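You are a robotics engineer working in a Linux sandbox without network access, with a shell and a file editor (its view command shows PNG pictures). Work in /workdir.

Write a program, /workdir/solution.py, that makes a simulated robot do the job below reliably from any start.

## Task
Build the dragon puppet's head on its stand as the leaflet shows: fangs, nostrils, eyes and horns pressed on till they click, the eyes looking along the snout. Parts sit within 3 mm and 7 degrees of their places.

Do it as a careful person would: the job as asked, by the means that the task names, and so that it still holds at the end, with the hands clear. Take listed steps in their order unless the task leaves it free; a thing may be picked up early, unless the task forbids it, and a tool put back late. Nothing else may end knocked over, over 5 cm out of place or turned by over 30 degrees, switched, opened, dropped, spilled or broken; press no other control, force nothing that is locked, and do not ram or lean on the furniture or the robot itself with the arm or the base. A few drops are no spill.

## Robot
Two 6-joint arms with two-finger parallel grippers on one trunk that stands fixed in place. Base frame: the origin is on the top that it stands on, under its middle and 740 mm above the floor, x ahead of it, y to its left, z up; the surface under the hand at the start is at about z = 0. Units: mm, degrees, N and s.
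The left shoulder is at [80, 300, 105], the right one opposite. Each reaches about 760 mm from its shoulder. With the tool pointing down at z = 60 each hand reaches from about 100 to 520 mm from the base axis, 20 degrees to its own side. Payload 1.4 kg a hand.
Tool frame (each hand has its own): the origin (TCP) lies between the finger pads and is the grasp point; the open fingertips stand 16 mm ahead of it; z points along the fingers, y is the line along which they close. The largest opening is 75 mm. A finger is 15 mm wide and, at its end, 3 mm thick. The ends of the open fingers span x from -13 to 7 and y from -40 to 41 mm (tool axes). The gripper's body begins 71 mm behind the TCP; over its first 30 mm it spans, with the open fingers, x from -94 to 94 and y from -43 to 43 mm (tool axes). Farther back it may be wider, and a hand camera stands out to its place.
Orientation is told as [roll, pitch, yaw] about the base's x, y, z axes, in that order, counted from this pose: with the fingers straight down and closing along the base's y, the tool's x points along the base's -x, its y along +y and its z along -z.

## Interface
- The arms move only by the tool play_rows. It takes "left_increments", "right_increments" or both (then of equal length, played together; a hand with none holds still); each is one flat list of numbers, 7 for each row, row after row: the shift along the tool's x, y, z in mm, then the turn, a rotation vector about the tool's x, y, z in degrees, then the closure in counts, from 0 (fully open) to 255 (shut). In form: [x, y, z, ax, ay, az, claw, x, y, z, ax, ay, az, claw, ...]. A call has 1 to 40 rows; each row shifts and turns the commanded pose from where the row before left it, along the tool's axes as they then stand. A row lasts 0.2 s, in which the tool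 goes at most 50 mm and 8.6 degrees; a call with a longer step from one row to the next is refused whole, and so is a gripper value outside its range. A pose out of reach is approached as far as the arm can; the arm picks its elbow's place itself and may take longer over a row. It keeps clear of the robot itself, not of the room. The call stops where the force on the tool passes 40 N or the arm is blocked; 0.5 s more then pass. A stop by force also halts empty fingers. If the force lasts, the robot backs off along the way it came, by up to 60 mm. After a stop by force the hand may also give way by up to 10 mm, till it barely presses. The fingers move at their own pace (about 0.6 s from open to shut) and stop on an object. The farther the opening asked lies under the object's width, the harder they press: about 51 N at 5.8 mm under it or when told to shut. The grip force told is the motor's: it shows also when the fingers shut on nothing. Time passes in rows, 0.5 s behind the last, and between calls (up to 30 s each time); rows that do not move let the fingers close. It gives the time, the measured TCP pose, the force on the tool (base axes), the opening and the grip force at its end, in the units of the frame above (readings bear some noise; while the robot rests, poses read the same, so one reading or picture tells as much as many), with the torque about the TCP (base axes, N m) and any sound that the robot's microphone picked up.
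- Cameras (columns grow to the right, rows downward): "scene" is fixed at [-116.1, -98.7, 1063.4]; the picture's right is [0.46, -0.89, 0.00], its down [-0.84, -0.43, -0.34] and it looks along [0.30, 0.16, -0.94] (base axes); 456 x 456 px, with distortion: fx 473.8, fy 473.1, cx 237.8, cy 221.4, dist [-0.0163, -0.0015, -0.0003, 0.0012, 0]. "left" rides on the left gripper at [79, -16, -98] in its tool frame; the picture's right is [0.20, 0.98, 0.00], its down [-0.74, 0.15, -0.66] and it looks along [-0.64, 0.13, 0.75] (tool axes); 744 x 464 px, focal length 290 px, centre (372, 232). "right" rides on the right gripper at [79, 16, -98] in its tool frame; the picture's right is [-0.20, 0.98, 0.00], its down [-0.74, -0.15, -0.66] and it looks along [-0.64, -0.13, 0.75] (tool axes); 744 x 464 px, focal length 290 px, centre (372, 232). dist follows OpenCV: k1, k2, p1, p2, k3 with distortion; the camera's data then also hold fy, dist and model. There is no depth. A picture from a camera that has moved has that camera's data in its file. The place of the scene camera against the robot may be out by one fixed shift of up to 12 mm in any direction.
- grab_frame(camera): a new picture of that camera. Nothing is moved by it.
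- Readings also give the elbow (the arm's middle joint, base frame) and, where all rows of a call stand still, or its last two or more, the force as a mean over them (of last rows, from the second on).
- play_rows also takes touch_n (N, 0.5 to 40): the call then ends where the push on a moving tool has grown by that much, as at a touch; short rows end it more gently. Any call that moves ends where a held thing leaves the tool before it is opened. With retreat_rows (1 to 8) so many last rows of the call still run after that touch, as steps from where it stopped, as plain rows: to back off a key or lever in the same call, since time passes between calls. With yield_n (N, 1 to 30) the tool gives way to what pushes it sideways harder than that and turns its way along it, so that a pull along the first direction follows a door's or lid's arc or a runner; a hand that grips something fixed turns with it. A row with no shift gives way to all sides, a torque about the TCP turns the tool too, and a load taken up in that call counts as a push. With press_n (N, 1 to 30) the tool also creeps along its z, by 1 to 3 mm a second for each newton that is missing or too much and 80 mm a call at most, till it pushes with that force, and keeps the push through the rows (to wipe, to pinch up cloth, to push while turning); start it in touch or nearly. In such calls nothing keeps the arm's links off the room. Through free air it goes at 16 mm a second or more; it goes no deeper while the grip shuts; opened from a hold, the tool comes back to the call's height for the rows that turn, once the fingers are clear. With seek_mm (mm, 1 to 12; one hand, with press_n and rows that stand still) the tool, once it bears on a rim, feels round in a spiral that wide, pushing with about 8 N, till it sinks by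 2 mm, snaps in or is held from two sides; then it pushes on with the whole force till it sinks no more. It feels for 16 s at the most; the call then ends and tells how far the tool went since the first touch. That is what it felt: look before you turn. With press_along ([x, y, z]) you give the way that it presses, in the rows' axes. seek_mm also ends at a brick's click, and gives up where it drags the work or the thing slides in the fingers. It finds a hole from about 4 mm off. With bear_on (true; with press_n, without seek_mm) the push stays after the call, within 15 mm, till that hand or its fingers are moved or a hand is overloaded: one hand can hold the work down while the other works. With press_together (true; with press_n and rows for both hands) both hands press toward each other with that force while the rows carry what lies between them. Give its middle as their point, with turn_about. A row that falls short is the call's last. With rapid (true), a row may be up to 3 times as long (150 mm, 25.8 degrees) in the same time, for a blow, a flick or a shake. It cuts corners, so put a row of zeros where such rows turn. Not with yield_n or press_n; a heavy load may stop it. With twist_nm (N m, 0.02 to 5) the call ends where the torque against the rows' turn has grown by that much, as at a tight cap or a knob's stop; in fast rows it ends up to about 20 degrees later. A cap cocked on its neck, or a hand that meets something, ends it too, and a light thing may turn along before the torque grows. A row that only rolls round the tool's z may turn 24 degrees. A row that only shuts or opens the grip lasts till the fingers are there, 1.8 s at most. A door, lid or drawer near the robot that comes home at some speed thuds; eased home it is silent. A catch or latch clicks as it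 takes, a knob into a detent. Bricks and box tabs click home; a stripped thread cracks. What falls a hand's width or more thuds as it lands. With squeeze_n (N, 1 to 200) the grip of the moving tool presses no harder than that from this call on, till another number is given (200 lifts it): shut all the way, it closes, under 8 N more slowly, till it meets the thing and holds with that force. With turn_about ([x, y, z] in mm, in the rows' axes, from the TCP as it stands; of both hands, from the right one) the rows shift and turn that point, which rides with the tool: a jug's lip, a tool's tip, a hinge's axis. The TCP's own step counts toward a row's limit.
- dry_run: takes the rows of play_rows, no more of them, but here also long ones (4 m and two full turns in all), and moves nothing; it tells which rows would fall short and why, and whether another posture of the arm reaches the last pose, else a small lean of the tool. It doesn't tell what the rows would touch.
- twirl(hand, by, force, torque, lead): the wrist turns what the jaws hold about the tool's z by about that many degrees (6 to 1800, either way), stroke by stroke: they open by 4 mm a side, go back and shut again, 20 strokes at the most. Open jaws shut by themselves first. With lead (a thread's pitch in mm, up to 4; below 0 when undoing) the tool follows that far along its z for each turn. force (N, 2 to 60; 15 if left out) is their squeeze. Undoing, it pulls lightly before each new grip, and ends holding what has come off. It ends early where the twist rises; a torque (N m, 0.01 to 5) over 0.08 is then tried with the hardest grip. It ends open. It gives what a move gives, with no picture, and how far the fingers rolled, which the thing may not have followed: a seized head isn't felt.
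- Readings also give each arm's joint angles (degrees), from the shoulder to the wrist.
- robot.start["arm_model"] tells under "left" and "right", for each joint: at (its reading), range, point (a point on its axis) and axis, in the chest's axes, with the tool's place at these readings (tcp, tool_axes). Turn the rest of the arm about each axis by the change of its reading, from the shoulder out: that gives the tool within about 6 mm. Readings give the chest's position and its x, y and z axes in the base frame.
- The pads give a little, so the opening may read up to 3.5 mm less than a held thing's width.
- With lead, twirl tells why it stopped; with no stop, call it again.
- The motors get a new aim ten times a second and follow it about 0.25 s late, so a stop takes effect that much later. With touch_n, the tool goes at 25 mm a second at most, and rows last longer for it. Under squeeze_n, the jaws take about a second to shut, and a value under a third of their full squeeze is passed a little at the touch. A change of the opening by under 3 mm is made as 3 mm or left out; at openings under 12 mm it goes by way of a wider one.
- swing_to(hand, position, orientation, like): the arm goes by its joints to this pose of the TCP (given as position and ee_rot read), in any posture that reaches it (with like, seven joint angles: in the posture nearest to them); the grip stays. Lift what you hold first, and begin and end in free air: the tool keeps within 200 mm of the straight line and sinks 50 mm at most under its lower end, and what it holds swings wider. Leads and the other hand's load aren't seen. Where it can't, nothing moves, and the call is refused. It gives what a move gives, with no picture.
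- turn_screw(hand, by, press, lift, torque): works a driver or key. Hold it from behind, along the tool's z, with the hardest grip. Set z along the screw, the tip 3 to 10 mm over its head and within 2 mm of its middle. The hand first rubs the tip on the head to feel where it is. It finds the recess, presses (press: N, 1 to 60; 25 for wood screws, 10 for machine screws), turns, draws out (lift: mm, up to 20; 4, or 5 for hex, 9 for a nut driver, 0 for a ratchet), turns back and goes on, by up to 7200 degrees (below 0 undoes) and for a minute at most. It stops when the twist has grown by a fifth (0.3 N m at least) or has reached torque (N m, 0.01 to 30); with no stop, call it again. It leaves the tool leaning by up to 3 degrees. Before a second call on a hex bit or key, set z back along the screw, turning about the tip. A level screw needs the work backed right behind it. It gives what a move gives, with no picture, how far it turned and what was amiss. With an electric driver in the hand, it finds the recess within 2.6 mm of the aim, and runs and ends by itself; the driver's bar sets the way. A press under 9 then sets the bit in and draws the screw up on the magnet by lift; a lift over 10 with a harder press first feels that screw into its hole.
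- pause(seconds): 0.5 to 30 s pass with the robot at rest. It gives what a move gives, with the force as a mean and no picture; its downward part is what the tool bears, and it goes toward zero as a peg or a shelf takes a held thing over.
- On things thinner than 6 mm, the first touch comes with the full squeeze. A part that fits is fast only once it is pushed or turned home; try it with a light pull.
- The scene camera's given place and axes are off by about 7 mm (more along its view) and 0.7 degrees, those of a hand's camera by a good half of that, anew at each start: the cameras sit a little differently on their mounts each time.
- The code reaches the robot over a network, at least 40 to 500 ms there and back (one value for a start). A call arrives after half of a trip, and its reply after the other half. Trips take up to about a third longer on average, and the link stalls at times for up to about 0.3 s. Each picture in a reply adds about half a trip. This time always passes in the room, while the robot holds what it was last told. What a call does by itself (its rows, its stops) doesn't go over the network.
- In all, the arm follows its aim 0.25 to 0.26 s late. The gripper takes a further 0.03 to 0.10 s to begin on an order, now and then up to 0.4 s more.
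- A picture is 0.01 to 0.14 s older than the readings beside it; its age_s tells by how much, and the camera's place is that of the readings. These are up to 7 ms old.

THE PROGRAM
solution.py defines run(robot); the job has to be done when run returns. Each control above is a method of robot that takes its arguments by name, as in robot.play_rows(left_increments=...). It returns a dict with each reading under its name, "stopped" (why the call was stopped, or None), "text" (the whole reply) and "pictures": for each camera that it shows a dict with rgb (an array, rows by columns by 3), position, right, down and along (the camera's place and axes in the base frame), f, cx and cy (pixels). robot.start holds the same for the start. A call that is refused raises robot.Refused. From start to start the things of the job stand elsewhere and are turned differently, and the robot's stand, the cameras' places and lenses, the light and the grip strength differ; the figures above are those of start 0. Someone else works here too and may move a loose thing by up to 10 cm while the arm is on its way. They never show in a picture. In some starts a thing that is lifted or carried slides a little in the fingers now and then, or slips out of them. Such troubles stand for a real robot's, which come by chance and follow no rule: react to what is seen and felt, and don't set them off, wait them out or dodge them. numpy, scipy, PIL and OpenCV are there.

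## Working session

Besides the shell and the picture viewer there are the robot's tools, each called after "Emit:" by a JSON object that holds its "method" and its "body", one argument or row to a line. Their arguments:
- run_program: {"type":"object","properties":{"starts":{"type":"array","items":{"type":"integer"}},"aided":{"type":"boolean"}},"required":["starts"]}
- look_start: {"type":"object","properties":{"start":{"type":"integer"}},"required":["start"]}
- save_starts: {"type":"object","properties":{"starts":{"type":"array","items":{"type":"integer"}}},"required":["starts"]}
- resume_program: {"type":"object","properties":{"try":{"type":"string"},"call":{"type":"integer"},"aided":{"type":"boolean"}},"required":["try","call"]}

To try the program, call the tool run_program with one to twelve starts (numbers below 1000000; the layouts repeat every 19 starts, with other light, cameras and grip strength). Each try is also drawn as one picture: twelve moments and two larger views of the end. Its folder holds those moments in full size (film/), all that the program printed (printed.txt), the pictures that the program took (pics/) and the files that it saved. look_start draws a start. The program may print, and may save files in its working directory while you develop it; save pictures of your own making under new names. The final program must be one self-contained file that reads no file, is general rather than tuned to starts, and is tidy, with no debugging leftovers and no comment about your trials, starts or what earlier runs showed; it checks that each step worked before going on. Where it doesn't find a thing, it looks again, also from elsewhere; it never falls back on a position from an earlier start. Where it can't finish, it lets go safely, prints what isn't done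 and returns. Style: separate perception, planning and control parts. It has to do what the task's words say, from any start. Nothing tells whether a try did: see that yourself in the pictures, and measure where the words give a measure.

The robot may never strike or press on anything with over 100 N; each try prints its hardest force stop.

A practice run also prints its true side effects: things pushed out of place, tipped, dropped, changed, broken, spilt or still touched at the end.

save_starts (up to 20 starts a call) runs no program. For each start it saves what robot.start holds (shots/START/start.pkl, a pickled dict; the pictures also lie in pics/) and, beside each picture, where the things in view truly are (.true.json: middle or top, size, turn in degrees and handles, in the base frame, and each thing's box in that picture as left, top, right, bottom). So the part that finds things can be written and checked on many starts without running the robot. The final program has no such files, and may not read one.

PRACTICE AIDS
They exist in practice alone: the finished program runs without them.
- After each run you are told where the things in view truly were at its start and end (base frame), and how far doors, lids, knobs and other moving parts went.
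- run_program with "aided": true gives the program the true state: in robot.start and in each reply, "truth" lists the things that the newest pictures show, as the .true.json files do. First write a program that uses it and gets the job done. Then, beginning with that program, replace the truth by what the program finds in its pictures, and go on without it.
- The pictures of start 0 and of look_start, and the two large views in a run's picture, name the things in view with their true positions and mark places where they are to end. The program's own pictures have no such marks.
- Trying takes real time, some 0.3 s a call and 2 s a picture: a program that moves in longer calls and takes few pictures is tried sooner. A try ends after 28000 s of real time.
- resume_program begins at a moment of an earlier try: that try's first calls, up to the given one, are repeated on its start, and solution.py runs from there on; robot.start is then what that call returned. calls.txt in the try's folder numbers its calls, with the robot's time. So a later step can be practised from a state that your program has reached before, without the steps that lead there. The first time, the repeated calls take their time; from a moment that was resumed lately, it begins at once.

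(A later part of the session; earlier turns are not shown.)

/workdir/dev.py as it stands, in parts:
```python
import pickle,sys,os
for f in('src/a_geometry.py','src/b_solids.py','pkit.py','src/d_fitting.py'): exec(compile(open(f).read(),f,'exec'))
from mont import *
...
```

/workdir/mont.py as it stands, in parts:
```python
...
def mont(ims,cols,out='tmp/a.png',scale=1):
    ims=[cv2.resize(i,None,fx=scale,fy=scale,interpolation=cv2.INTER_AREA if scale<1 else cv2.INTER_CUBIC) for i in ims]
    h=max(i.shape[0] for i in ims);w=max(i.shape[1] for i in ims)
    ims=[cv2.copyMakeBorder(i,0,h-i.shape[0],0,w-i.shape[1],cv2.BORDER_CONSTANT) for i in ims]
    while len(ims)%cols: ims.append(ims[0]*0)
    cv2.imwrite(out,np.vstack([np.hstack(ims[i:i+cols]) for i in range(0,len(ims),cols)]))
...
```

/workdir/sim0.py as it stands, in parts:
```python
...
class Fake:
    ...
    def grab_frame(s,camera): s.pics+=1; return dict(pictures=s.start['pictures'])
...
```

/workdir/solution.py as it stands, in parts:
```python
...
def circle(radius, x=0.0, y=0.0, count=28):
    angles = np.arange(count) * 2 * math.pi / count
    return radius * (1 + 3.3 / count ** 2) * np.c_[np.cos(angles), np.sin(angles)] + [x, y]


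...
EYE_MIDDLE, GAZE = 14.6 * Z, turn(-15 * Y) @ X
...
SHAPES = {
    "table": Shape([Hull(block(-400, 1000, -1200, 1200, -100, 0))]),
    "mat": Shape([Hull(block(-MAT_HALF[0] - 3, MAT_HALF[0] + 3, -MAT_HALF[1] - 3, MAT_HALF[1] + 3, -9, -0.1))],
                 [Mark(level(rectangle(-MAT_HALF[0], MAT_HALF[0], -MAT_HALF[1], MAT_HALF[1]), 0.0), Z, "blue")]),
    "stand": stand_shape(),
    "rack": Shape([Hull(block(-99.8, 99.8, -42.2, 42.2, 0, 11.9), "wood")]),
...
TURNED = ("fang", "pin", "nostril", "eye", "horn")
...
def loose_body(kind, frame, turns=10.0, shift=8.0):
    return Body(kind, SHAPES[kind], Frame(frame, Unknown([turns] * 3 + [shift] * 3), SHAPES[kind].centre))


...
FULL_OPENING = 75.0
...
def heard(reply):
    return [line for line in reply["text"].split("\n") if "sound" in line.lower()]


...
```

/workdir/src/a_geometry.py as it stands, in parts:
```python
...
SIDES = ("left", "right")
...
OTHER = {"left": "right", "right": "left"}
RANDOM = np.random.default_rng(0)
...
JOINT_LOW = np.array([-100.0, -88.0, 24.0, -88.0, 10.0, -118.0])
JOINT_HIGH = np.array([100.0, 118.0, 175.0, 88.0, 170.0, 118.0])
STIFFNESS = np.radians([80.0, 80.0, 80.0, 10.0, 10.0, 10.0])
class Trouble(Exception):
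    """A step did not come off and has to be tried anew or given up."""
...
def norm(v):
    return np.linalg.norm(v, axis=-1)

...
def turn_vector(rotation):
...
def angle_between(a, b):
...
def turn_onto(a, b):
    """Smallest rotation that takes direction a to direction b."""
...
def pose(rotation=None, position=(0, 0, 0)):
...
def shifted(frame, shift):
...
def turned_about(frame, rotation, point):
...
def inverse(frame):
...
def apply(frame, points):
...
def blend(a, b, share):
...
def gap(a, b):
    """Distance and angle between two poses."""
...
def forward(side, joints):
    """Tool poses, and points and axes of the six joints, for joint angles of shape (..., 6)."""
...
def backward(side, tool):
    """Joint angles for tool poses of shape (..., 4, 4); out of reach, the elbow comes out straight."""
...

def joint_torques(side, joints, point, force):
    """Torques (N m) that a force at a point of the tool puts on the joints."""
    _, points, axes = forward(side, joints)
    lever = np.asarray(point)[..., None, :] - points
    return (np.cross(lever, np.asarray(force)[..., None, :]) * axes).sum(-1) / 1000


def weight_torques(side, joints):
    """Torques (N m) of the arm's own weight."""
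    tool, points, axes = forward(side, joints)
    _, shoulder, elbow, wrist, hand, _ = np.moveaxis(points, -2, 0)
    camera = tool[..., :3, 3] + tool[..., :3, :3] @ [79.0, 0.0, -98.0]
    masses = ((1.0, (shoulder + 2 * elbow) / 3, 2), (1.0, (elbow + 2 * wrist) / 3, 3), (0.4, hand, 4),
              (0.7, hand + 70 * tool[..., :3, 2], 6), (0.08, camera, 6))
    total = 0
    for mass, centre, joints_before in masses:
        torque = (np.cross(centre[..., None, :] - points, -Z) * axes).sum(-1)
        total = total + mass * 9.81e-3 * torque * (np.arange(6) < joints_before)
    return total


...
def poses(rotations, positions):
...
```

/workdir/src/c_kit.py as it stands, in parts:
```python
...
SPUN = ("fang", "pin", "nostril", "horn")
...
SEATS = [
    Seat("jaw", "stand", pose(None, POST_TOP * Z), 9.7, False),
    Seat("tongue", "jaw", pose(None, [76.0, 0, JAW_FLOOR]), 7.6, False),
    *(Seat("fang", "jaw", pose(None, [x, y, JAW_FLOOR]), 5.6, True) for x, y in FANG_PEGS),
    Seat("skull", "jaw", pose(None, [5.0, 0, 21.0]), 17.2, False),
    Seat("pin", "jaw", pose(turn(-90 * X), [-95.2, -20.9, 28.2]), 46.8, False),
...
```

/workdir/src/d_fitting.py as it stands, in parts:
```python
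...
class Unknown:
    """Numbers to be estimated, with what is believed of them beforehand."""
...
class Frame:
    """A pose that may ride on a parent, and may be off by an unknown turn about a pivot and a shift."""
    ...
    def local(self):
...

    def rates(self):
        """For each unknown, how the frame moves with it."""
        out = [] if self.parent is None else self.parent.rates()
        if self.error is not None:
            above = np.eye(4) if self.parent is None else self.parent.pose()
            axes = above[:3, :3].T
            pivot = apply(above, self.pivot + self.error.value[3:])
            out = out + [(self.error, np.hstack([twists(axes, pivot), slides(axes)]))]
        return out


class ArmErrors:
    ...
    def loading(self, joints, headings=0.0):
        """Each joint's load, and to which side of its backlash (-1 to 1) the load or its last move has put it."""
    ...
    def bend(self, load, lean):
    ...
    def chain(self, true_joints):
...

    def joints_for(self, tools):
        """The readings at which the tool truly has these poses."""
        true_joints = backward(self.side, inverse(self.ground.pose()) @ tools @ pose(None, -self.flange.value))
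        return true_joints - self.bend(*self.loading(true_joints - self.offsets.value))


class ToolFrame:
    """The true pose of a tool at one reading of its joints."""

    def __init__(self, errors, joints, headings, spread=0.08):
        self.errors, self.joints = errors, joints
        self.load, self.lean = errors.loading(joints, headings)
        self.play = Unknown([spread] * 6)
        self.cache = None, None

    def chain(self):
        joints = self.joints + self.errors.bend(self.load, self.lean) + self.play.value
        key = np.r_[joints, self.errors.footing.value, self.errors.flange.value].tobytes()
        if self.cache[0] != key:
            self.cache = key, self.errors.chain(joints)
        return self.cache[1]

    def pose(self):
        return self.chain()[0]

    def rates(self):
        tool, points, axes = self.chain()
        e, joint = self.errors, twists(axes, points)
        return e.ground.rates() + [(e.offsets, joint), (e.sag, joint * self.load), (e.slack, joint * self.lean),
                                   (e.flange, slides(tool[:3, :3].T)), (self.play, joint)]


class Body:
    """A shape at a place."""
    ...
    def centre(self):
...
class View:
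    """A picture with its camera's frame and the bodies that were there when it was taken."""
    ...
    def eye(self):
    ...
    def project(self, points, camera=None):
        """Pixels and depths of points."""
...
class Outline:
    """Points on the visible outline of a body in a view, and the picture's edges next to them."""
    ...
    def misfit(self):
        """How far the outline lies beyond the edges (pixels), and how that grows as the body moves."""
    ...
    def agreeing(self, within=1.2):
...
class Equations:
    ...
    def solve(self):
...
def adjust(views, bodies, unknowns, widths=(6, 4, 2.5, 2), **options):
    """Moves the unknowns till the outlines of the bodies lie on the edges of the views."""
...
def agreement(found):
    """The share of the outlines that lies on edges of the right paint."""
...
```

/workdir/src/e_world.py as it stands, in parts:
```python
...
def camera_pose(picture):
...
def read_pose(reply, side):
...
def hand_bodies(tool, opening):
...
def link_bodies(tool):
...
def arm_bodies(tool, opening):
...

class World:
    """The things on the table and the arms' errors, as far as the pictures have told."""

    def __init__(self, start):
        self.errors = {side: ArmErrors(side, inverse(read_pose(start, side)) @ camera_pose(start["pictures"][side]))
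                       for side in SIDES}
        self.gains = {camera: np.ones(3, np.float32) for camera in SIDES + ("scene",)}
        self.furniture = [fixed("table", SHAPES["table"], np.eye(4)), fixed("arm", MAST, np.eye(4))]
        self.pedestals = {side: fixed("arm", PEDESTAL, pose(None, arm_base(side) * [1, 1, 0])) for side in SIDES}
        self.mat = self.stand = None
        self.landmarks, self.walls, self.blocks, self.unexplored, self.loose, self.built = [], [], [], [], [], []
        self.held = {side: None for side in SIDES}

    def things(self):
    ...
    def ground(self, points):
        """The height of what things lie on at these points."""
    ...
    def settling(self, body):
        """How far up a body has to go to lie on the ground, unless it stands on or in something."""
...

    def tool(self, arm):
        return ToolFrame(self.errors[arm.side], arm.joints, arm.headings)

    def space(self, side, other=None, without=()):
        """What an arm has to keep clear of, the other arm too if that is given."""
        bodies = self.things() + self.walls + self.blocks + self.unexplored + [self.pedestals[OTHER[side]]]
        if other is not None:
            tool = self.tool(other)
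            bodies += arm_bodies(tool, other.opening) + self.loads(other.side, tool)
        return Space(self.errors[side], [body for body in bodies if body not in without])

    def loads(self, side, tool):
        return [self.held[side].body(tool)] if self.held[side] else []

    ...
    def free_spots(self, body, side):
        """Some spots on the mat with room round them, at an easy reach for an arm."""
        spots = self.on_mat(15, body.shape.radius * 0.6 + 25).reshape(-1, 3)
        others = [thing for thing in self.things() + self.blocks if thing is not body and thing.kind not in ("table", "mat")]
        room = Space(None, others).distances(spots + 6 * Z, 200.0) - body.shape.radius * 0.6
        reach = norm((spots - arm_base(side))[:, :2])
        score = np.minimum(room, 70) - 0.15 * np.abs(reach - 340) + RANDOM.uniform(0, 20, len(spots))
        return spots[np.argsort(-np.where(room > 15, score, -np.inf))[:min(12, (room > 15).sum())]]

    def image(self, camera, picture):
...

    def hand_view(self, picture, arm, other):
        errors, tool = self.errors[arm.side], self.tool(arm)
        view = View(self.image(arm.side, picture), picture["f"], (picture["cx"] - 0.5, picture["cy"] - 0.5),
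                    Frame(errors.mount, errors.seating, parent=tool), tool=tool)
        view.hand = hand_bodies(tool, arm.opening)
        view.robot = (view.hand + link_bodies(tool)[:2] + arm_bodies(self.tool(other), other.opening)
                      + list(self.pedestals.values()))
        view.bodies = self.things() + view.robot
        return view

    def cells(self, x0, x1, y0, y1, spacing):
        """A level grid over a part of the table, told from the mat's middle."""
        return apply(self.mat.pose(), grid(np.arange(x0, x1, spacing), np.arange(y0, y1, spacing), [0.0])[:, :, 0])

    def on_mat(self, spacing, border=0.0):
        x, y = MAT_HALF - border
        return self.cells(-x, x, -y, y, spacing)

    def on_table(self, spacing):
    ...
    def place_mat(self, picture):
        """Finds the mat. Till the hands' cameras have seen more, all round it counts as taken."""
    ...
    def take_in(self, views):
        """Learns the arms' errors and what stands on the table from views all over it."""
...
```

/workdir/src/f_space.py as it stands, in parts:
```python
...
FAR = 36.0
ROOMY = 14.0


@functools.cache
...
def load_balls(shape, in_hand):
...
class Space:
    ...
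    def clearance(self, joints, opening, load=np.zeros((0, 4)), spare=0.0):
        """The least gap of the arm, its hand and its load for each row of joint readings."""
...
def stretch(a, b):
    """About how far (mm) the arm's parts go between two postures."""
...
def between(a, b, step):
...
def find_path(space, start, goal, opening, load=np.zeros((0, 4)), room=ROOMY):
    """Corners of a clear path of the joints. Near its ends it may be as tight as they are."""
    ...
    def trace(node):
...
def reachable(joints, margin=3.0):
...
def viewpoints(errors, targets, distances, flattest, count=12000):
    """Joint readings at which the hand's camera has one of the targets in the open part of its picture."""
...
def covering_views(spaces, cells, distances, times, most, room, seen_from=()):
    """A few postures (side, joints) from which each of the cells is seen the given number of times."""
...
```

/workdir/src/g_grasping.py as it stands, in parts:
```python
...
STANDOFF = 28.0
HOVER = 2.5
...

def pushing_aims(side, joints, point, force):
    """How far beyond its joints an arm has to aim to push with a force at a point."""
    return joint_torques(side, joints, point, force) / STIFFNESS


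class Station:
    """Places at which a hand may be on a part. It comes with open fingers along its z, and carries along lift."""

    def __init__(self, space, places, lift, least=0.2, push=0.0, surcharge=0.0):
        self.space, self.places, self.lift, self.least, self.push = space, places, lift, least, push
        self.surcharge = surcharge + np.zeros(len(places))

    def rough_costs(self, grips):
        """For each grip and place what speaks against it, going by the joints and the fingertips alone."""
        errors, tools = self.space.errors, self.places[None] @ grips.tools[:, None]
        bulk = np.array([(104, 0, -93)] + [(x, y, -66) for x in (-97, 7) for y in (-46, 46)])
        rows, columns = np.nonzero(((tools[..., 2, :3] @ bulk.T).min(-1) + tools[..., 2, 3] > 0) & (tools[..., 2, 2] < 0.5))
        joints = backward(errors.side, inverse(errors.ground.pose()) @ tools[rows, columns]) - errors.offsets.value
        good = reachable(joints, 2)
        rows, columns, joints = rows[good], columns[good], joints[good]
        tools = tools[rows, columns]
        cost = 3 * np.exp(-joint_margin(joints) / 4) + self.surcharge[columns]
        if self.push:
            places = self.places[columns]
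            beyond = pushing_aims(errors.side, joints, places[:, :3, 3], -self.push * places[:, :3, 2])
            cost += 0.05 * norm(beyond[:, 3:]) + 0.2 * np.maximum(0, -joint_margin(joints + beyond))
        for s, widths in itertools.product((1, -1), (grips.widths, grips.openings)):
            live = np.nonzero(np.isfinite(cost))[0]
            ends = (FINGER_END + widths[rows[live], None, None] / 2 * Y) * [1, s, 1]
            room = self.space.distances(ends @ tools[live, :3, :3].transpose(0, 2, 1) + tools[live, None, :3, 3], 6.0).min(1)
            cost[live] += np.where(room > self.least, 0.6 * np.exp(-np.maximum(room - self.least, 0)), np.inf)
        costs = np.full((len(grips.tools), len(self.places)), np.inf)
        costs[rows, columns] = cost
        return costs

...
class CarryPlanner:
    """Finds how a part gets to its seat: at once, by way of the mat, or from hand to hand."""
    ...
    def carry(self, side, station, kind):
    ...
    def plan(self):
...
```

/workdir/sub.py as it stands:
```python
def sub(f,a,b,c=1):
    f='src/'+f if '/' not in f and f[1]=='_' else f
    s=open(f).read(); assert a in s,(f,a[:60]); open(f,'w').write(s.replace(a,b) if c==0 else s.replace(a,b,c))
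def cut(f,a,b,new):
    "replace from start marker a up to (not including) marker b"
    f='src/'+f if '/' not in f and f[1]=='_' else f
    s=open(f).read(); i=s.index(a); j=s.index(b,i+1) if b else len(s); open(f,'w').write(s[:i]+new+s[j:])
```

```bash
cd /workdir; cat > src/h_control.py <<'E'


# ======================================================================
# Control
# ======================================================================

STICTION = np.array([0.15, 0.3, 0.3, 0.12, 0.15, 0.15])


class Rig:
    """The robot, with the newest readings of both arms and all that it has heard."""

    def __init__(self, robot):
        self.robot, self.sounds = robot, []
        self.arms = {side: Arm(self, side, robot.start) for side in SIDES}

    def call(self, control, **arguments):
        try:
            reply = getattr(self.robot, control)(**arguments)
        except self.robot.Refused as refusal:
            raise Trouble(f"{control} was refused: {refusal}") from refusal
        for arm in self.arms.values():
            arm.read(reply)
        self.sounds += [line for line in reply["text"].lower().split("\n") if "sound" in line]
        return reply

    def picture(self, camera):
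        return self.robot.grab_frame(camera=camera)["pictures"][camera]


class Friction:
    """How far each joint stays behind its aim: by a droop and, against the way that it moves, by stiction."""

    def __init__(self):
        self.state = np.c_[np.zeros(6), STICTION]
        self.covariance = np.tile(np.diag([0.6, 0.08]) ** 2, (6, 1, 1))

    def lag(self, ways):
        return self.state[:, 0] + ways * self.state[:, 1]

    def doubt(self, spread):
        self.covariance += np.diag([spread, min(0.15 * spread, 0.03)]) ** 2

    def learn(self, ways, lags):
        rows = np.c_[np.abs(ways), ways]
        spread = (self.covariance * rows[:, None]).sum(-1)
        gain = spread / ((rows * spread).sum(1) + 0.035 ** 2)[:, None]
        self.state += gain * (lags - self.lag(ways))[:, None]
        self.state[:, 1] = np.clip(self.state[:, 1], 0.02, 0.8)
        self.covariance -= gain[:, :, None] * spread[:, None]


def ways_of(steps, least):
    return np.sign(steps) * (np.abs(steps) > least)


class Arm:
    """One arm, driven by its joint angles. aim is where the motors were last told to go."""

    def __init__(self, rig, side, start):
        self.rig, self.side = rig, side
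        self.joints = backward(side, read_pose(start, side))
        self.aim, self.turned_at = self.joints.copy(), self.joints.copy()
        self.headings, self.claw, self.friction = np.zeros(6), 0.0, Friction()
        self.read(start)

    def read(self, reply):
        self.opening, self.force = reply[self.side + "_opening"], np.array(reply[self.side + "_contact_force"])
        self.note(read_pose(reply, self.side))

    def note(self, tool):
        """Takes in a reading of the tool's pose."""
        self.joints = backward(self.side, tool)
        step = self.joints - self.turned_at
        moved = np.abs(step) > 0.07
        self.headings = np.where(moved, np.clip(self.headings + step / 0.12, -1, 1), self.headings)
        self.turned_at = np.where(moved, self.joints, self.turned_at)

    def play(self, aims, rest=0, **options):
        """Sends one row for each aim, then rows at rest. A stop leaves the aim about where the arm is, and is Trouble."""
        aims = np.clip(np.vstack([aims] + [aims[-1]] * rest), JOINT_LOW - [0, 0, 8, 0, 6, 0], JOINT_HIGH + [0, 0, 0, 0, 6, 0])
        for first in range(0, len(aims), 40):
            tools = forward(self.side, np.vstack([self.aim, aims[first:first + 40]]))[0]
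            steps = np.linalg.inv(tools[:-1]) @ tools[1:]
            rows = np.c_[steps[:, :3, 3], turn_vector(steps), np.full(len(steps), self.claw)]
            reply = self.rig.call("play_rows", **{self.side + "_increments": rows.ravel().tolist()}, **options)
            self.aim = aims[first:first + 40][-1]
            if reply["stopped"] or "out of reach" in reply["text"]:
                self.aim = self.joints.copy()
                raise Trouble(f"the {self.side} arm was stopped: {reply['stopped'] or 'out of reach'}")

    def paced(self, start, end, step, easing=0.0):
        """Aims from start to end, at most step (mm) apart and closer near the ends."""
        fine = between(start, end, 2.0)
        tools = forward(self.side, fine)[0]
        relative = np.linalg.inv(tools[:-1]) @ tools[1:]
        length = np.max([norm(relative[:, :3, 3]), norm(turn_vector(relative)) * 5.5,
                         stretch(fine[:-1], fine[1:]) * 0.6], 0) + 1e-9
        along = np.cumsum(length) - length / 2
        pace = np.minimum(step, 4 + easing * np.minimum(along, along[-1] - along)) if easing else step
        clock = np.r_[0, np.cumsum(length / pace)]
        shares = np.interp(np.linspace(0, clock[-1], math.ceil(clock[-1]) + 1)[1:], clock, np.linspace(0, 1, len(fine)))
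        return start + (end - start) * shares[:, None]

    def follow(self, path, step=42.0):
        """Goes along the corners of a path of the joints and comes to rest."""
        ways = ways_of(np.diff(path, axis=0), 0.4)
        corners = [self.aim] + [joints + self.friction.lag(way) for joints, way in zip(path[1:], ways)]
        self.play(np.vstack([self.paced(a, b, step, 0.7) for a, b in zip(corners, corners[1:])]), rest=2)
        self.headings = np.where(ways[-1] != 0, ways[-1], self.headings)
        self.friction.doubt(0.3)
        self.friction.learn(ways[-1], self.aim - self.joints)

    def glide(self, path, free=True):
        """Goes through closely spaced postures, making up for friction. Only in free air does it learn about that."""
        ways, anchor, aims = np.zeros(6), self.joints, []
        for joints in path:
            moving = np.abs(joints - anchor) > 0.03
            ways, anchor = np.where(moving, np.sign(joints - anchor), ways), np.where(moving, joints, anchor)
            aims.append(joints + self.friction.lag(ways))
        way = stretch(self.joints, path[-1])
        self.play(np.array(aims), rest=3)
        if free:
            self.friction.doubt(0.02 + 0.002 * way)
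            self.friction.learn(ways, self.aim - self.joints)

    def settle(self, joints, within, tries=4):
        """Corrects till the tool is within so many mm of where these joints put it."""
        for _ in range(tries):
            distance, angle = gap(*forward(self.side, np.array([self.joints, joints]))[0])
            if distance < within and angle < 1.5 * within:
                break
            self.glide(between(self.joints, joints, 3.0)[1:])

    def push(self, joints, beyond):
        """Aims beyond a posture, so that the soft joints push."""
        self.play(self.paced(self.aim, joints + beyond + self.friction.lag(np.tanh(beyond / 0.3)), 4.0), rest=2)

    def grip(self, opening, **options):
        self.claw = float(np.clip(255 * (1 - opening / FULL_OPENING), 0, 255))
        self.play(self.aim[None], rest=2, **options)
E
cat >> src/f_space.py <<'E'


def telling(view, bodies, placed, origin):
    """What a view tells of a common turn (radians, about origin) and shift of the bodies: an information matrix."""
    total = np.zeros((6, 6))
    for body in bodies:
        outline = Outline(view, body, placed, spacing=4.0, most=90)
        if len(outline.local):
            outline.targets = outline.pixels
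            rows = outline.misfit()[1]
            rows[:, :3] -= np.cross(origin, rows[:, 3:])
            total += rows.T @ rows / 0.5 ** 2 / (1 + len(rows) / 30)
    return total


def telling_views(space, opening, part, anchors, around, count, taken=(), room=ROOMY):
    """Postures from which an arm's camera tells most about where a part lies against the anchors.

    around lists all bodies that may be in the way, and taken the views that there are already.
    """
    errors, shape = space.errors, part.shape
    keys = apply(part.pose(), shape.points[shape.points[:, 2] < 12] if anchors else shape.points)
    origin = keys.mean(0)
    levers = np.concatenate([np.cross(np.eye(3), (keys - origin)[:, None]), np.tile(np.eye(3), (len(keys), 1, 1))], 1)
    worth = (levers @ levers.transpose(0, 2, 1)).mean(0) + np.diag([40.0] * 3 + [0.0] * 3)
    placed = [(body.shape, body.pose()) for body in around]

    def gain(view, placed):
        own = telling(view, [part], placed, origin)
        rest = telling(view, anchors, placed, origin) + np.diag([0.004 ** -2] * 3 + [0.7 ** -2] * 3)
        return own - own @ np.linalg.solve(own + rest, own)

    known = np.diag([0.08 ** -2] * 3 + [3.0 ** -2] * 3)
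    known = known + sum(gain(view, [(body.shape, body.pose()) for body in view.bodies]) for view in taken)
    near = 95 + 0.4 * shape.radius
    joints, cameras = (found[:700] for found in viewpoints(errors, origin[None], (near, near + 130), 8, 20000))
    clear = np.nonzero(space.clearance(joints, opening) > room)[0][:70]
    gains = []
    for camera in cameras[clear]:
        hand = hand_bodies(Frame(camera @ inverse(errors.mount)), opening)
        gains.append(gain(View(BLANK, 290.0, (372, 232), Frame(camera)), placed + [(body.shape, body.pose()) for body in hand]))
    postures = []
    while gains and len(postures) < count:
        best = int(np.argmin([np.trace(worth @ np.linalg.inv(known + each)) for each in gains]))
        postures.append(joints[clear[best]])
        known = known + gains[best]
        apart = norm(cameras[clear, :3, 3] - cameras[clear[best], :3, 3]) > 50
        clear, gains = clear[apart], list(itertools.compress(gains, apart))
    return postures
E
python3 - <<'E'
from sub import *
sub('f_space.py','ROOMY = 14.0\n','ROOMY = 14.0\nBLANK = np.zeros((464, 744, 0))\n')
cut('d_fitting.py','    def joints_for','class ToolFrame','''    def joints_for(self, tools, headings=0.0):
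        """The readings at which the tool truly has these poses."""
        true_joints = backward(self.side, inverse(self.ground.pose()) @ tools @ pose(None, -self.flange.value))
        return true_joints - self.bend(*self.loading(true_joints - self.offsets.value - self.sag.value * weight_torques(self.side, true_joints), headings))


''')
cut('d_fitting.py','    def __init__(self, errors, joints, headings, spread','    def chain(self):','''    def __init__(self, errors, joints, headings, play=0.0):
        self.errors, self.joints, self.headings = errors, joints, headings
        self.load, self.lean = errors.loading(joints, headings)
        self.play = Unknown([0.08] * 6, play)
        self.cache = None, None

''')
sub('d_fitting.py','''    def rates(self):
        tool, points, axes = self.chain()''','''    def readings_for(self, tools):
        """The readings that take the tool from here through some nearby poses."""
        rough = self.errors.joints_for(tools, self.headings) - self.play.value
        headings, out = self.headings, []
        for before, after in zip([self.joints, *rough], rough):
            headings = np.clip(headings + (after - before) / 0.12, -1, 1)
            out.append(headings)
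        return self.errors.joints_for(tools, np.array(out)) - self.play.value

    def rates(self):
        tool, points, axes = self.chain()''')
cut('e_world.py','    def tool(self, arm):','    def space','''    def tool(self, arm):
        """The frame of an arm's tool. It stays the same while the arm rests, and keeps its errors over short moves."""
        last = self.tools.get(arm.side)
        if last is None or np.abs(last.joints - arm.joints).max() > 0.06:
            play = last.play.value * math.exp(-stretch(last.joints, arm.joints) / 150) if last else 0.0
            self.tools[arm.side] = ToolFrame(self.errors[arm.side], arm.joints, arm.headings, play)
        return self.tools[arm.side]

''')
sub('e_world.py','self.held = {side: None for side in SIDES}','self.held, self.tools = {side: None for side in SIDES}, {}')
cut('e_world.py','    def hand_view','    def cells','''    def hand_view(self, picture, arm, other):
        errors, tool, far = self.errors[arm.side], self.tool(arm), self.tool(other)
        view = View(self.image(arm.side, picture), picture["f"], (picture["cx"] - 0.5, picture["cy"] - 0.5),
                    Frame(errors.mount, errors.seating, parent=tool), tool=tool)
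        view.hand, view.plays = hand_bodies(tool, arm.opening), [tool.play, far.play]
        view.loads = self.loads(arm.side, tool) + self.loads(other.side, far)
        view.robot = (view.hand + link_bodies(tool)[:2] + arm_bodies(far, other.opening)
                      + list(self.pedestals.values()) + view.loads)
        view.bodies = self.things() + view.robot
        return view

    def fit(self, views, bodies, widths=(6, 4, 2.5, 2)):
        """Fits the bodies and what the hands hold to the views. Tells for each kind how well the last view agrees."""
        bodies = bodies + [load for view in views for load in view.loads]
        unknowns = [body.frame.error for body in bodies] + [play for view in views for play in view.plays]
        return adjust(views, bodies, unknowns, widths)

''')
sub('e_world.py','class World:','''class Held:
    """A part between the fingers. They centre it and set it square, but leave it free to lie anywhere on the pads."""

    def __init__(self, kind, in_hand, grip):
        meant = inverse(grip.tools)
        pivot = grip.tools[:3, 3] + grip.tools[:3, :3] @ [0, 0, 9.0]
        if kind in SPUN:
            square = turn_onto(in_hand[:3, 2], in_hand[:3, 2] * [1, 0, 1])
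        else:
            square = np.eye(3) if kind == "eye" else turn_onto(in_hand[:3, :3] @ grip.tools[:3, 1], Y)
        frame = turned_about(in_hand, square, apply(in_hand, pivot))
        if kind in TURNED:
            pivot = (EYE_MIDDLE if kind == "eye" else pivot * Z)
        self.nominal = shifted(frame, (apply(meant, pivot) - apply(frame, pivot)) * Y)
        self.kind, self.grip, self.pivot = kind, grip, pivot
        self.error = Unknown([4.0 if kind == "eye" else 0.8, 4.0, 4.0 if kind == "eye" else 0.8, 1.5, 0.3, 1.5])

    def body(self, tool):
        return Body(self.kind, SHAPES[self.kind], Frame(self.nominal, self.error, self.pivot, tool))

    def in_hand(self):
        return Frame(self.nominal, self.error, self.pivot).local()


class World:''')
sub('e_world.py','''        if other is not None:
            tool = self.tool(other)
            bodies += arm_bodies(tool, other.opening) + self.loads(other.side, tool)
''','''        if other is not None:
            bodies += self.arm_and_load(other)
''')
sub('e_world.py','    def loads(self, side, tool):','''    def arm_and_load(self, arm):
        return arm_bodies(self.tool(arm), arm.opening) + self.loads(arm.side, self.tool(arm))

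    def loads(self, side, tool):''')
sub('e_world.py','''np.argsort(-np.where(room > 15, score, -np.inf))[:min(12, (room > 15).sum())]]''','''np.argsort(-np.where(room > 15, score, -np.inf))[:min(40, (room > 15).sum())]]''')
cut('a_geometry.py','def joint_torques','def weight_torques','''def joint_torques(chain, point, force):
    """Torques (N m) that a force at a point of the tool puts on the joints."""
    _, points, axes = chain
    lever = np.asarray(point)[..., None, :] - points
    return (np.cross(lever, np.asarray(force)[..., None, :]) * axes).sum(-1) / 1000


''')
cut('g_grasping.py','def pushing_aims','class Station','''def pushing_aims(chain, point, force):
    """How far beyond its joints an arm has to aim to push with a force at a point."""
    return joint_torques(chain, point, force) / STIFFNESS


''')
sub('g_grasping.py','pushing_aims(errors.side, joints, places','pushing_aims(errors.chain(joints + errors.offsets.value), places')
E
cat > src/i_job.py <<'E'


# ======================================================================
# The job
# ======================================================================

class Builder:
    """Puts the head together, step by step."""

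    def __init__(self, robot):
        self.rig, self.world = Rig(robot), World(robot.start)
        self.arms = self.rig.arms

    def other(self, arm):
        return self.arms[OTHER[arm.side]]

    def space(self, arm, without=()):
        return self.world.space(arm.side, self.other(arm), without)

    def look(self, arm):
        picture = self.rig.picture(arm.side)
        arm.note(camera_pose(picture) @ inverse(self.world.errors[arm.side].mount))
        return self.world.hand_view(picture, arm, self.other(arm))

    def travel(self, arm, goal, room=ROOMY):
        held = self.world.held[arm.side]
        load = load_balls(SHAPES[held.kind], held.in_hand()) if held else np.zeros((0, 4))
        arm.follow(find_path(self.space(arm), arm.joints, goal, arm.opening, load, room))

    def line(self, arm, corners, step):
        """Postures that take the tool in straight lines through some poses."""
        tool = self.world.tool(arm)
        corners = [tool.pose()] + corners
        return tool.readings_for(np.array([
            blend(a, b, share) for a, b in zip(corners, corners[1:])
            for share in np.linspace(0, 1, int(max(gap(a, b)[0], 3 * gap(a, b)[1]) / step) + 2)[1:]]))

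    def glide(self, arm, corners, within=None, step=3.0):
        path = self.line(arm, corners, step)
        arm.glide(path, free=within is not None)
        if within:
            arm.settle(path[-1], within)

    def tour(self, stops, room):
        """Takes a picture at each of the postures, one arm after the other."""
        views = []
        for side, arm in self.arms.items():
            left = [joints for whose, joints in stops if whose == side]
            if left:
                self.park(self.other(arm), room)
            while left:
                goal = left.pop(int(np.argmin(stretch(np.array(left), arm.joints))))
                self.travel(arm, goal, room)
                views.append(self.look(arm))
        return views

    def park(self, arm, room=ROOMY):
        """Folds an arm up, turned as far outward as there is room for."""
        options = np.array([[-heading, -15.0, 70.0, 70.0, 90.0, 0.0] for heading in range(70, -1, -10)])
        if stretch(options, arm.joints).min() > 20:
            self.travel(arm, options[np.argmax(self.space(arm).clearance(options, FULL_OPENING) > 30)], room)

    def survey(self):
        world = self.world
        world.place_mat(self.rig.robot.start["pictures"]["scene"])
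        for arm in self.arms.values():
            self.park(arm, 22)
        cells = world.cells(-250, 190, -540, 541, 35).reshape(-1, 3)
        stops = covering_views({side: self.space(arm) for side, arm in self.arms.items()}, cells, (230, 330), 4, 22, 26)
        world.take_in(self.tour(stops, 22))

    def inspect(self, arm, body):
        """Looks at a loose part from near by. Gives the part as found anew, and the views."""
        world = self.world
        self.park(self.other(arm))
        postures = telling_views(self.space(arm), arm.opening, body, [], world.things(), 3)
        views = self.tour([(arm.side, joints) for joints in postures], ROOMY)
        body.frame = loose_body(body.kind, body.pose(), 8.0, 4.0).frame
        world.fit(views, [body], (12, 8, 5, 3, 2))
        return body, views

    def pick(self, body, carry, views):
        world, arm, grip = self.world, self.arms[carry.side], carry.grip
        body.frame = loose_body(body.kind, carry.start, 5.0, 3.0).frame

        def tool_at(back):
            return shifted(body.pose(), max(world.settling(body), -0.5) * Z) @ grip.tools @ pose(None, -back * Z)

        self.park(self.other(arm))
        arm.grip(grip.openings)
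        backs = STANDOFF + np.arange(0, 50, 8)
        postures = world.errors[arm.side].joints_for(np.array([tool_at(back) for back in backs]))
        best = np.argmax(np.where(reachable(postures, 1), np.minimum(self.space(arm).clearance(postures, arm.opening), 7), -9))
        self.travel(arm, postures[best])
        for stages, within in (((backs[best], 12), 1.0), ((12, 0), 0.5), ((0,), 0.4)):
            views = views + [self.look(arm)]
            world.fit(views, [body])
            if len(stages) > 1 or gap(world.tool(arm).pose(), tool_at(0))[0] > 0.7:
                self.glide(arm, [tool_at(back) for back in stages], within)
        in_hand = inverse(world.tool(arm).pose()) @ body.pose()
        arm.grip(0)
        if not -4.5 < arm.opening - grip.widths < 2.0 or arm.opening < 1.0:
            raise Trouble(f"the {body.kind} is not in the grip")
        world.loose.remove(body)
        world.held[arm.side] = Held(body.kind, in_hand, grip)
        self.glide(arm, [shifted(world.tool(arm).pose(), 22 * Z)])
        arm.friction.doubt(0.5)

    def let_go(self, arm):
        """Opens the fingers and draws them back."""
        world, held = self.world, self.world.held[arm.side]
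        arm.grip(held.grip.openings)
        world.held[arm.side] = None
        arm.friction.doubt(0.5)
        self.glide(arm, [world.tool(arm).pose() @ pose(None, -STANDOFF * Z)])

    def tool_for(self, arm, seat, goal, height):
        """The tool's pose that has the held part so high over its goal, which is told in the axes of its base."""
        return self.world.base(seat).pose() @ goal @ pose(None, height * Z) @ inverse(self.world.held[arm.side].in_hand())

    def offset(self, arm, seat, goal):
        """The held part's pose as told from its goal."""
        world = self.world
        return inverse(world.base(seat).pose() @ goal) @ world.tool(arm).pose() @ world.held[arm.side].in_hand()

    def align(self, arm, seat, goal):
        """Brings the held part just over its seat, watched by both hands' cameras."""
        world, observer, base = self.world, self.other(arm), self.world.base(seat)
        height = seat.depth + HOVER
        self.travel(arm, world.errors[arm.side].joints_for(self.tool_for(arm, seat, goal, height + 8)))
        views = [self.look(arm)]
        world.fit(views, [base], (9, 6, 4, 2.5))
        part = views[0].loads[0]
        for joints in telling_views(self.space(observer), observer.opening, part, [base],
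                                    world.things() + world.arm_and_load(arm)[:-1] + [part], 1, views, 28):
            self.travel(observer, joints)
        views.append(self.look(observer))
        world.fit(views, [base], (9, 6, 4, 2.5))
        for _ in range(4):
            self.glide(arm, [self.tool_for(arm, seat, goal, height)], 0.3)
            views = views[-4:] + [self.look(arm), self.look(observer)]
            world.fit(views, [base], (4, 2.5, 2))
            off = self.offset(arm, seat, goal)
            if norm(off[:2, 3]) < 0.45 and norm(turn_vector(off)) < 1.0:
                break
        return views


def run(robot):
    Builder(robot).survey()
E
cat > devlog.py <<'E'


import pickle,io,base64,zlib,os,traceback
np.set_printoptions(suppress=True,linewidth=190,precision=2)
class Recorder:
    def __init__(s,robot,n=0): s._r=robot; s.start=robot.start; s.Refused=robot.Refused; s.log=[]; s.n=n
    def __getattr__(s,name):
        f=getattr(s._r,name)
        def g(**k):
            d=f(**k); s.n+=1; s.log.append((name,k,{a:(b if a!='pictures' else {c:{x:y for x,y in p.items() if x!='rgb'} for c,p in b.items()}) for a,b in d.items()})); return d
        return g
def _named():
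    d={k:v for k,v in globals().items() if isinstance(v,(type,Shape))}
    d.update({'S'+k:v for k,v in SHAPES.items()}); d.update({f'T{k}':v for k,v in enumerate(SEATS)}); return d
def dump_state(b,extra=None):
    ids={id(v):k for k,v in _named().items()}; ids[id(b.rig.robot)]='robot'
    class P(pickle.Pickler):
        def persistent_id(s,o): return ids.get(id(o))
    f=io.BytesIO(); P(f).dump((b,extra,b.rig.robot.n,RANDOM.bit_generator.state)); return zlib.compress(f.getvalue())
def load_state(data,robot):
    d=_named(); d['robot']=robot
    class U(pickle.Unpickler):
        def persistent_load(s,k): return d[k]
    b,extra,n,rs=U(io.BytesIO(zlib.decompress(data))).load(); robot.n=n; RANDOM.bit_generator.state=rs; return b,extra
def checkpoint(b,name,extra=None): open(f'ck_{b.rig.robot.n}_{name}.bin','wb').write(dump_state(b,extra))
def overlay(view,found,centre,r,s,text=''):
    im=(255*(np.clip(view.image,0,255)/255.)**.7).astype(np.uint8)[:,:,::-1]
    c=np.clip(np.round(centre),r,view.size-r).astype(int); im=cv2.resize(im[c[1]-r:c[1]+r,c[0]-r:c[0]+r],(s,s),interpolation=cv2.INTER_CUBIC); k=s/(2*r)
    for o in found:
        if o.view is not view: continue
        px=view.project(apply(o.body.pose(),o.local))[0]
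        for u,t,a in zip(px,o.trust,o.agreeing()):
            cv2.circle(im,tuple(np.round(((u-c+r+.5)*k-.5)*4).astype(int)),3,(0,255,0) if a else (0,255,255) if t>0 else (0,0,255),-1,cv2.LINE_AA,2)
    im=np.ascontiguousarray(im[::-1,::-1]); cv2.putText(im,text,(3,12),0,.42,(255,255,255),1,cv2.LINE_AA); return im
def say(b,*a): print(f'[{b.rig.robot.n}]',*a)
def instrument(b):
    fit=World.fit
    def f(w,views,bodies,*a,**k):
        found=fit(w,views,bodies,*a,**k); n=b.rig.robot.n
        for i,v in enumerate(views):
            if getattr(v,'shown',0): continue
            v.shown=1; t=(v.loads+bodies)[0]; px,d=v.project(t.centre()); r=int(np.clip(v.focal/max(d,30)*(t.shape.radius*1.1+14),40,230))
            ag=' '.join(f'{o.body.kind[:3]}{agreement([o])*100:.0f}' for o in found if o.view is v)
            cv2.imwrite(f'ov_{n:04d}_{i}.jpg',overlay(v,found,px,r,330,f'{n} {v.tool.errors.side[0]} {ag}'))
        return found
    World.fit=f
def begin(robot):
    r=Recorder(robot)
    if 'STATE' in globals(): b,extra=load_state(base64.b64decode(STATE),r)
    else: b,extra=Builder(r),None
    instrument(b); return b,extra
def guarded(f):
    def run(robot):
        b,extra=begin(robot); t=time.process_time()
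        try: f(b,extra)
        except Exception: print(traceback.format_exc()[-900:]); print(b.rig.robot.log[-1][2]['text'][:600] if b.rig.robot.log else '')
        finally:
            checkpoint(b,'end'); pickle.dump(b.rig.robot.log,open('log.pkl','wb')); print('cpu',round(time.process_time()-t),'calls',b.rig.robot.n)
    return run
E
cat > build.sh <<'E'
#!/bin/sh
# usage: build.sh [tail [checkpoint.bin]]
if [ -z "$1" ]; then cat src/*.py > solution.py; else cat src/*.py devlog.py $1 > solution.py; fi
if [ -n "$2" ]; then echo "STATE='$(base64 -w0 $2)'" >> solution.py; fi
python3 -m py_compile solution.py
E
cat > tail_a.py <<'E'
def fetch(b,seat,body=None):
    w=b.world; body=body or next(x for x in w.loose if x.kind==seat.kind)
    c=CarryPlanner(w,body,seat).plan(); arm=b.arms[c.side]
    body,views=b.inspect(arm,body); say(b,seat.kind,'at',body.centre(),'settle',round(w.settling(body),1))
    c=CarryPlanner(w,body,seat).plan(); arm=b.arms[c.side]; say(b,c.side,c.kind,round(c.cost,1),'lean',round(angle_between((c.start@c.grip.tools)[:3,2],-Z)),round(angle_between((c.goal@c.grip.tools)[:3,2],-Z)))
    goal=inverse(w.base(seat).pose())@c.goal
    b.pick(body,c,views); say(b,'picked',arm.opening,'friction',arm.friction.state.T)
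    return arm,c,goal
def show(b,arm,seat,goal,tag):
    o=b.offset(arm,seat,goal); say(b,tag,o[:3,3],turn_vector(o),'F',arm.force,'open',arm.opening,b.rig.sounds); b.rig.sounds.clear()
@guarded
def run(b,extra):
    w=b.world
    if w.mat is None: b.survey(); checkpoint(b,'survey')
    seat=SEATS[0]; arm,c,goal=fetch(b,seat); checkpoint(b,'picked',(arm.side,goal))
    views=b.align(arm,seat,goal); show(b,arm,seat,goal,'aligned'); print(w.held[arm.side].error.value); checkpoint(b,'aligned',(arm.side,goal))
    for h in (9,7,4,1,-2):
        b.glide(arm,[b.tool_for(arm,seat,goal,h)],step=1); show(b,arm,seat,goal,h)
    w.fit([b.look(arm),b.look(b.other(arm))],[w.base(seat)]); show(b,arm,seat,goal,'seen')
    b.let_go(arm)
E
./build.sh tail_a.py; grep -n "def stretch" src/*; cat mont.py
```

```text
src/f_space.py:97:def stretch(a, b):
import sys,pickle,cv2,numpy as np
def mont(ims,cols,out='tmp/a.png',scale=1):
    ims=[cv2.resize(i,None,fx=scale,fy=scale,interpolation=cv2.INTER_AREA if scale<1 else cv2.INTER_CUBIC) for i in ims]
    h=max(i.shape[0] for i in ims);w=max(i.shape[1] for i in ims)
    ims=[cv2.copyMakeBorder(i,0,h-i.shape[0],0,w-i.shape[1],cv2.BORDER_CONSTANT) for i in ims]
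    while len(ims)%cols: ims.append(ims[0]*0)
    cv2.imwrite(out,np.vstack([np.hstack(ims[i:i+cols]) for i in range(0,len(ims),cols)]))
def up(rgb,g=1.0,label=None):
    im=np.ascontiguousarray(rgb[::-1,::-1,::-1])
    if g!=1: im=(255*(im/255.)**g).astype(np.uint8)
    if label is not None: cv2.putText(im,str(label),(5,25),0,0.8,(255,255,255),2)
    return im
def scat(x,y,c=None,title='',w=250,h=170,ylim=None):
    im=np.full((h,w,3),255,np.uint8); x=np.array(x,float);y=np.array(y,float)
    x0,x1=x.min()-1e-6,x.max()+1e-6; y0,y1=ylim or (y.min()-1e-6,y.max()+1e-6)
    for i in range(len(x)):
        cv2.circle(im,(int(10+(w-20)*(x[i]-x0)/(x1-x0)),int(h-18-(h-36)*(y[i]-y0)/(y1-y0))),2,(0,0,200) if c is not None and c[i]>0 else (200,0,0),-1)
    cv2.putText(im,f'{title} y {y0:.2f}..{y1:.2f}',(3,12),0,.4,(0,0,0));cv2.putText(im,f'{x0:.2f}..{x1:.2f}',(80,h-4),0,.4,(0,0,0));cv2.rectangle(im,(0,0),(w-1,h-1),(0,0,0))
    return im
```

Emit:
{"method": "run_program", "body": {
  "starts": [0]
}}

```text
start 0: the program ran to its end; ended at 274 s after 111 calls; force stops 0; side effects: none; picture: runs/012_start0/film.png
truly, at the start (base frame, mm): lower jaw middle [345.0, 372.0, 28.0], turned -90.0 degrees; red tongue middle [198.0, 429.0, 14.0], turned -120.0 degrees; dragon skull middle [440.0, 379.0, 44.0], turned -90.0 degrees; yellow locking pin middle [328.0, -61.0, 15.0], turned -108.0 degrees; orange snout crest middle [410.0, -145.0, 31.0], turned -90.0 degrees; red neck frill middle [465.0, -195.0, 48.0], turned -90.0 degrees; purple ear middle [410.0, -220.0, 36.0], turned -90.0 degrees; purple ear middle [410.0, -270.0, 36.0], turned -90.0 degrees; white fang middle [298.0, 338.0, 15.0], turned -34.0 degrees; white fang middle [217.0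, 43.0, 15.0], turned 46.0 degrees; white fang middle [208.0, 295.0, 15.0], turned -4.0 degrees; lime nostril middle [151.0, -183.0, 6.0], turned 71.0 degrees; round eye middle [358.0, -363.0, 13.0], turned 84.0 degrees; yellow horn middle [295.0, -100.0, 15.0], turned 65.0 degrees; lime nostril middle [328.0, -162.0, 15.0], turned 37.0 degrees; round eye middle [338.0, -268.0, 22.0], turned -21.0 degrees
truly, at the end (base frame, mm): lower jaw middle [273.0, 95.0, 29.0], turned -83.0 degrees; red tongue middle [198.0, 429.0, 14.0], turned -120.0 degrees; dragon skull middle [440.0, 379.0, 44.0], turned -90.0 degrees; yellow locking pin middle [328.0, -61.0, 15.0], turned -108.0 degrees; orange snout crest middle [410.0, -145.0, 31.0], turned -90.0 degrees; red neck frill middle [465.0, -195.0, 48.0], turned -90.0 degrees; purple ear middle [410.0, -220.0, 36.0], turned -90.0 degrees; purple ear middle [410.0, -270.0, 36.0], turned -90.0 degrees; white fang middle [515.0, 383.0, 6.0], turned -98.0 degrees; white fang middle [217.0, 43.0, 15.0], turned 46.0 degrees; white fang middle [208.0, 295.0, 15.0], turned -4.0 degrees; lime nostril middle [151.0, -183.0, 6.0], turned 71.0 degrees; round eye middle [358.0, -363.0, 13.0], turned 84.0 degrees; yellow horn middle [295.0, -100.0, 15.0], turned 65.0 degrees; lime nostril middle [328.0, -162.0, 15.0], turned 37.0 degrees; round eye middle [338.0, -268.0, 22.0], turned -21.0 degrees
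[56] jaw at [335.56 379.02  28.21] settle 0.0
[56] left seat 0.2 lean 4 4
[70] picked 51.8 friction [[-0.06  0.01  0.06  0.01 -0.06 -0.2 ]
 [ 0.05  0.12  0.14  0.11  0.08  0.11]]
[102] aligned [ 0.17  2.18 12.79] [-0.15  0.09  0.1 ] F [ 0.7  0.5 -1.4] open 51.8 []
[ 0.61  0.28 -0.14  0.47 -0.02  0.2 ]
[103] 9 [-0.14  0.86  9.25] [ 0.12  0.05 -0.11] F [-0.4  1.1 -1.6] open 51.8 []
[104] 7 [0.26 0.66 8.93] [ 0.06 -0.08 -0.11] F [-0.1  0.9 -0.7] open 51.8 []
[105] 4 [0.33 0.82 9.  ] [-0.04  0.02 -0.02] F [ 2.5 -2.9  2.9] open 51.8 []
[106] 1 [0.95 0.25 8.84] [-0.62  0.16 -0.04] F [ 0.1 -1.4  2.8] open 51.8 []
[107] -2 [1.18 0.52 8.55] [-0.62  0.24  0.07] F [ 0.3 -0.5  3.9] open 51.8 []
[109] seen [1.1  3.36 9.66] [-0.88 -0.1  -0.1 ] F [ 0.3 -0.5  3.9] open 51.8 []
cpu 55 calls 111
```

```bash
cd /workdir; cat > ov.py <<'E'
import sys,glob,cv2
from mont import mont
d=sorted(glob.glob(f'runs/{sys.argv[1]}*'))[-1] if '/' not in sys.argv[1] else sys.argv[1]
lo,hi=(int(sys.argv[2]),int(sys.argv[3])) if len(sys.argv)>3 else (0,99999)
fs=[f for f in sorted(glob.glob(d+'/ov_*.jpg')) if lo<=int(f.split('ov_')[1][:4])<=hi]
n=int(sys.argv[4]) if len(sys.argv)>4 else 12
fs=fs[-n:]; print(len(fs)); mont([cv2.imread(f) for f in fs],min(4,len(fs)))
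E
ls runs/012_start0 | tr '\n' ' '; python3 ov.py 012 71 200
```

```text
calls.txt ck_102_aligned.bin ck_111_end.bin ck_49_survey.bin ck_70_picked.bin film film.png log.pkl ov_0056_0.jpg ov_0056_1.jpg ov_0056_2.jpg ov_0059_3.jpg ov_0062_4.jpg ov_0066_5.jpg ov_0072_0.jpg ov_0074_1.jpg ov_0081_2.jpg ov_0081_3.jpg ov_0088_4.jpg ov_0088_5.jpg ov_0095_4.jpg ov_0095_5.jpg ov_0102_4.jpg ov_0102_5.jpg ov_0109_0.jpg ov_0109_1.jpg pics printed.txt solution.py 12
```

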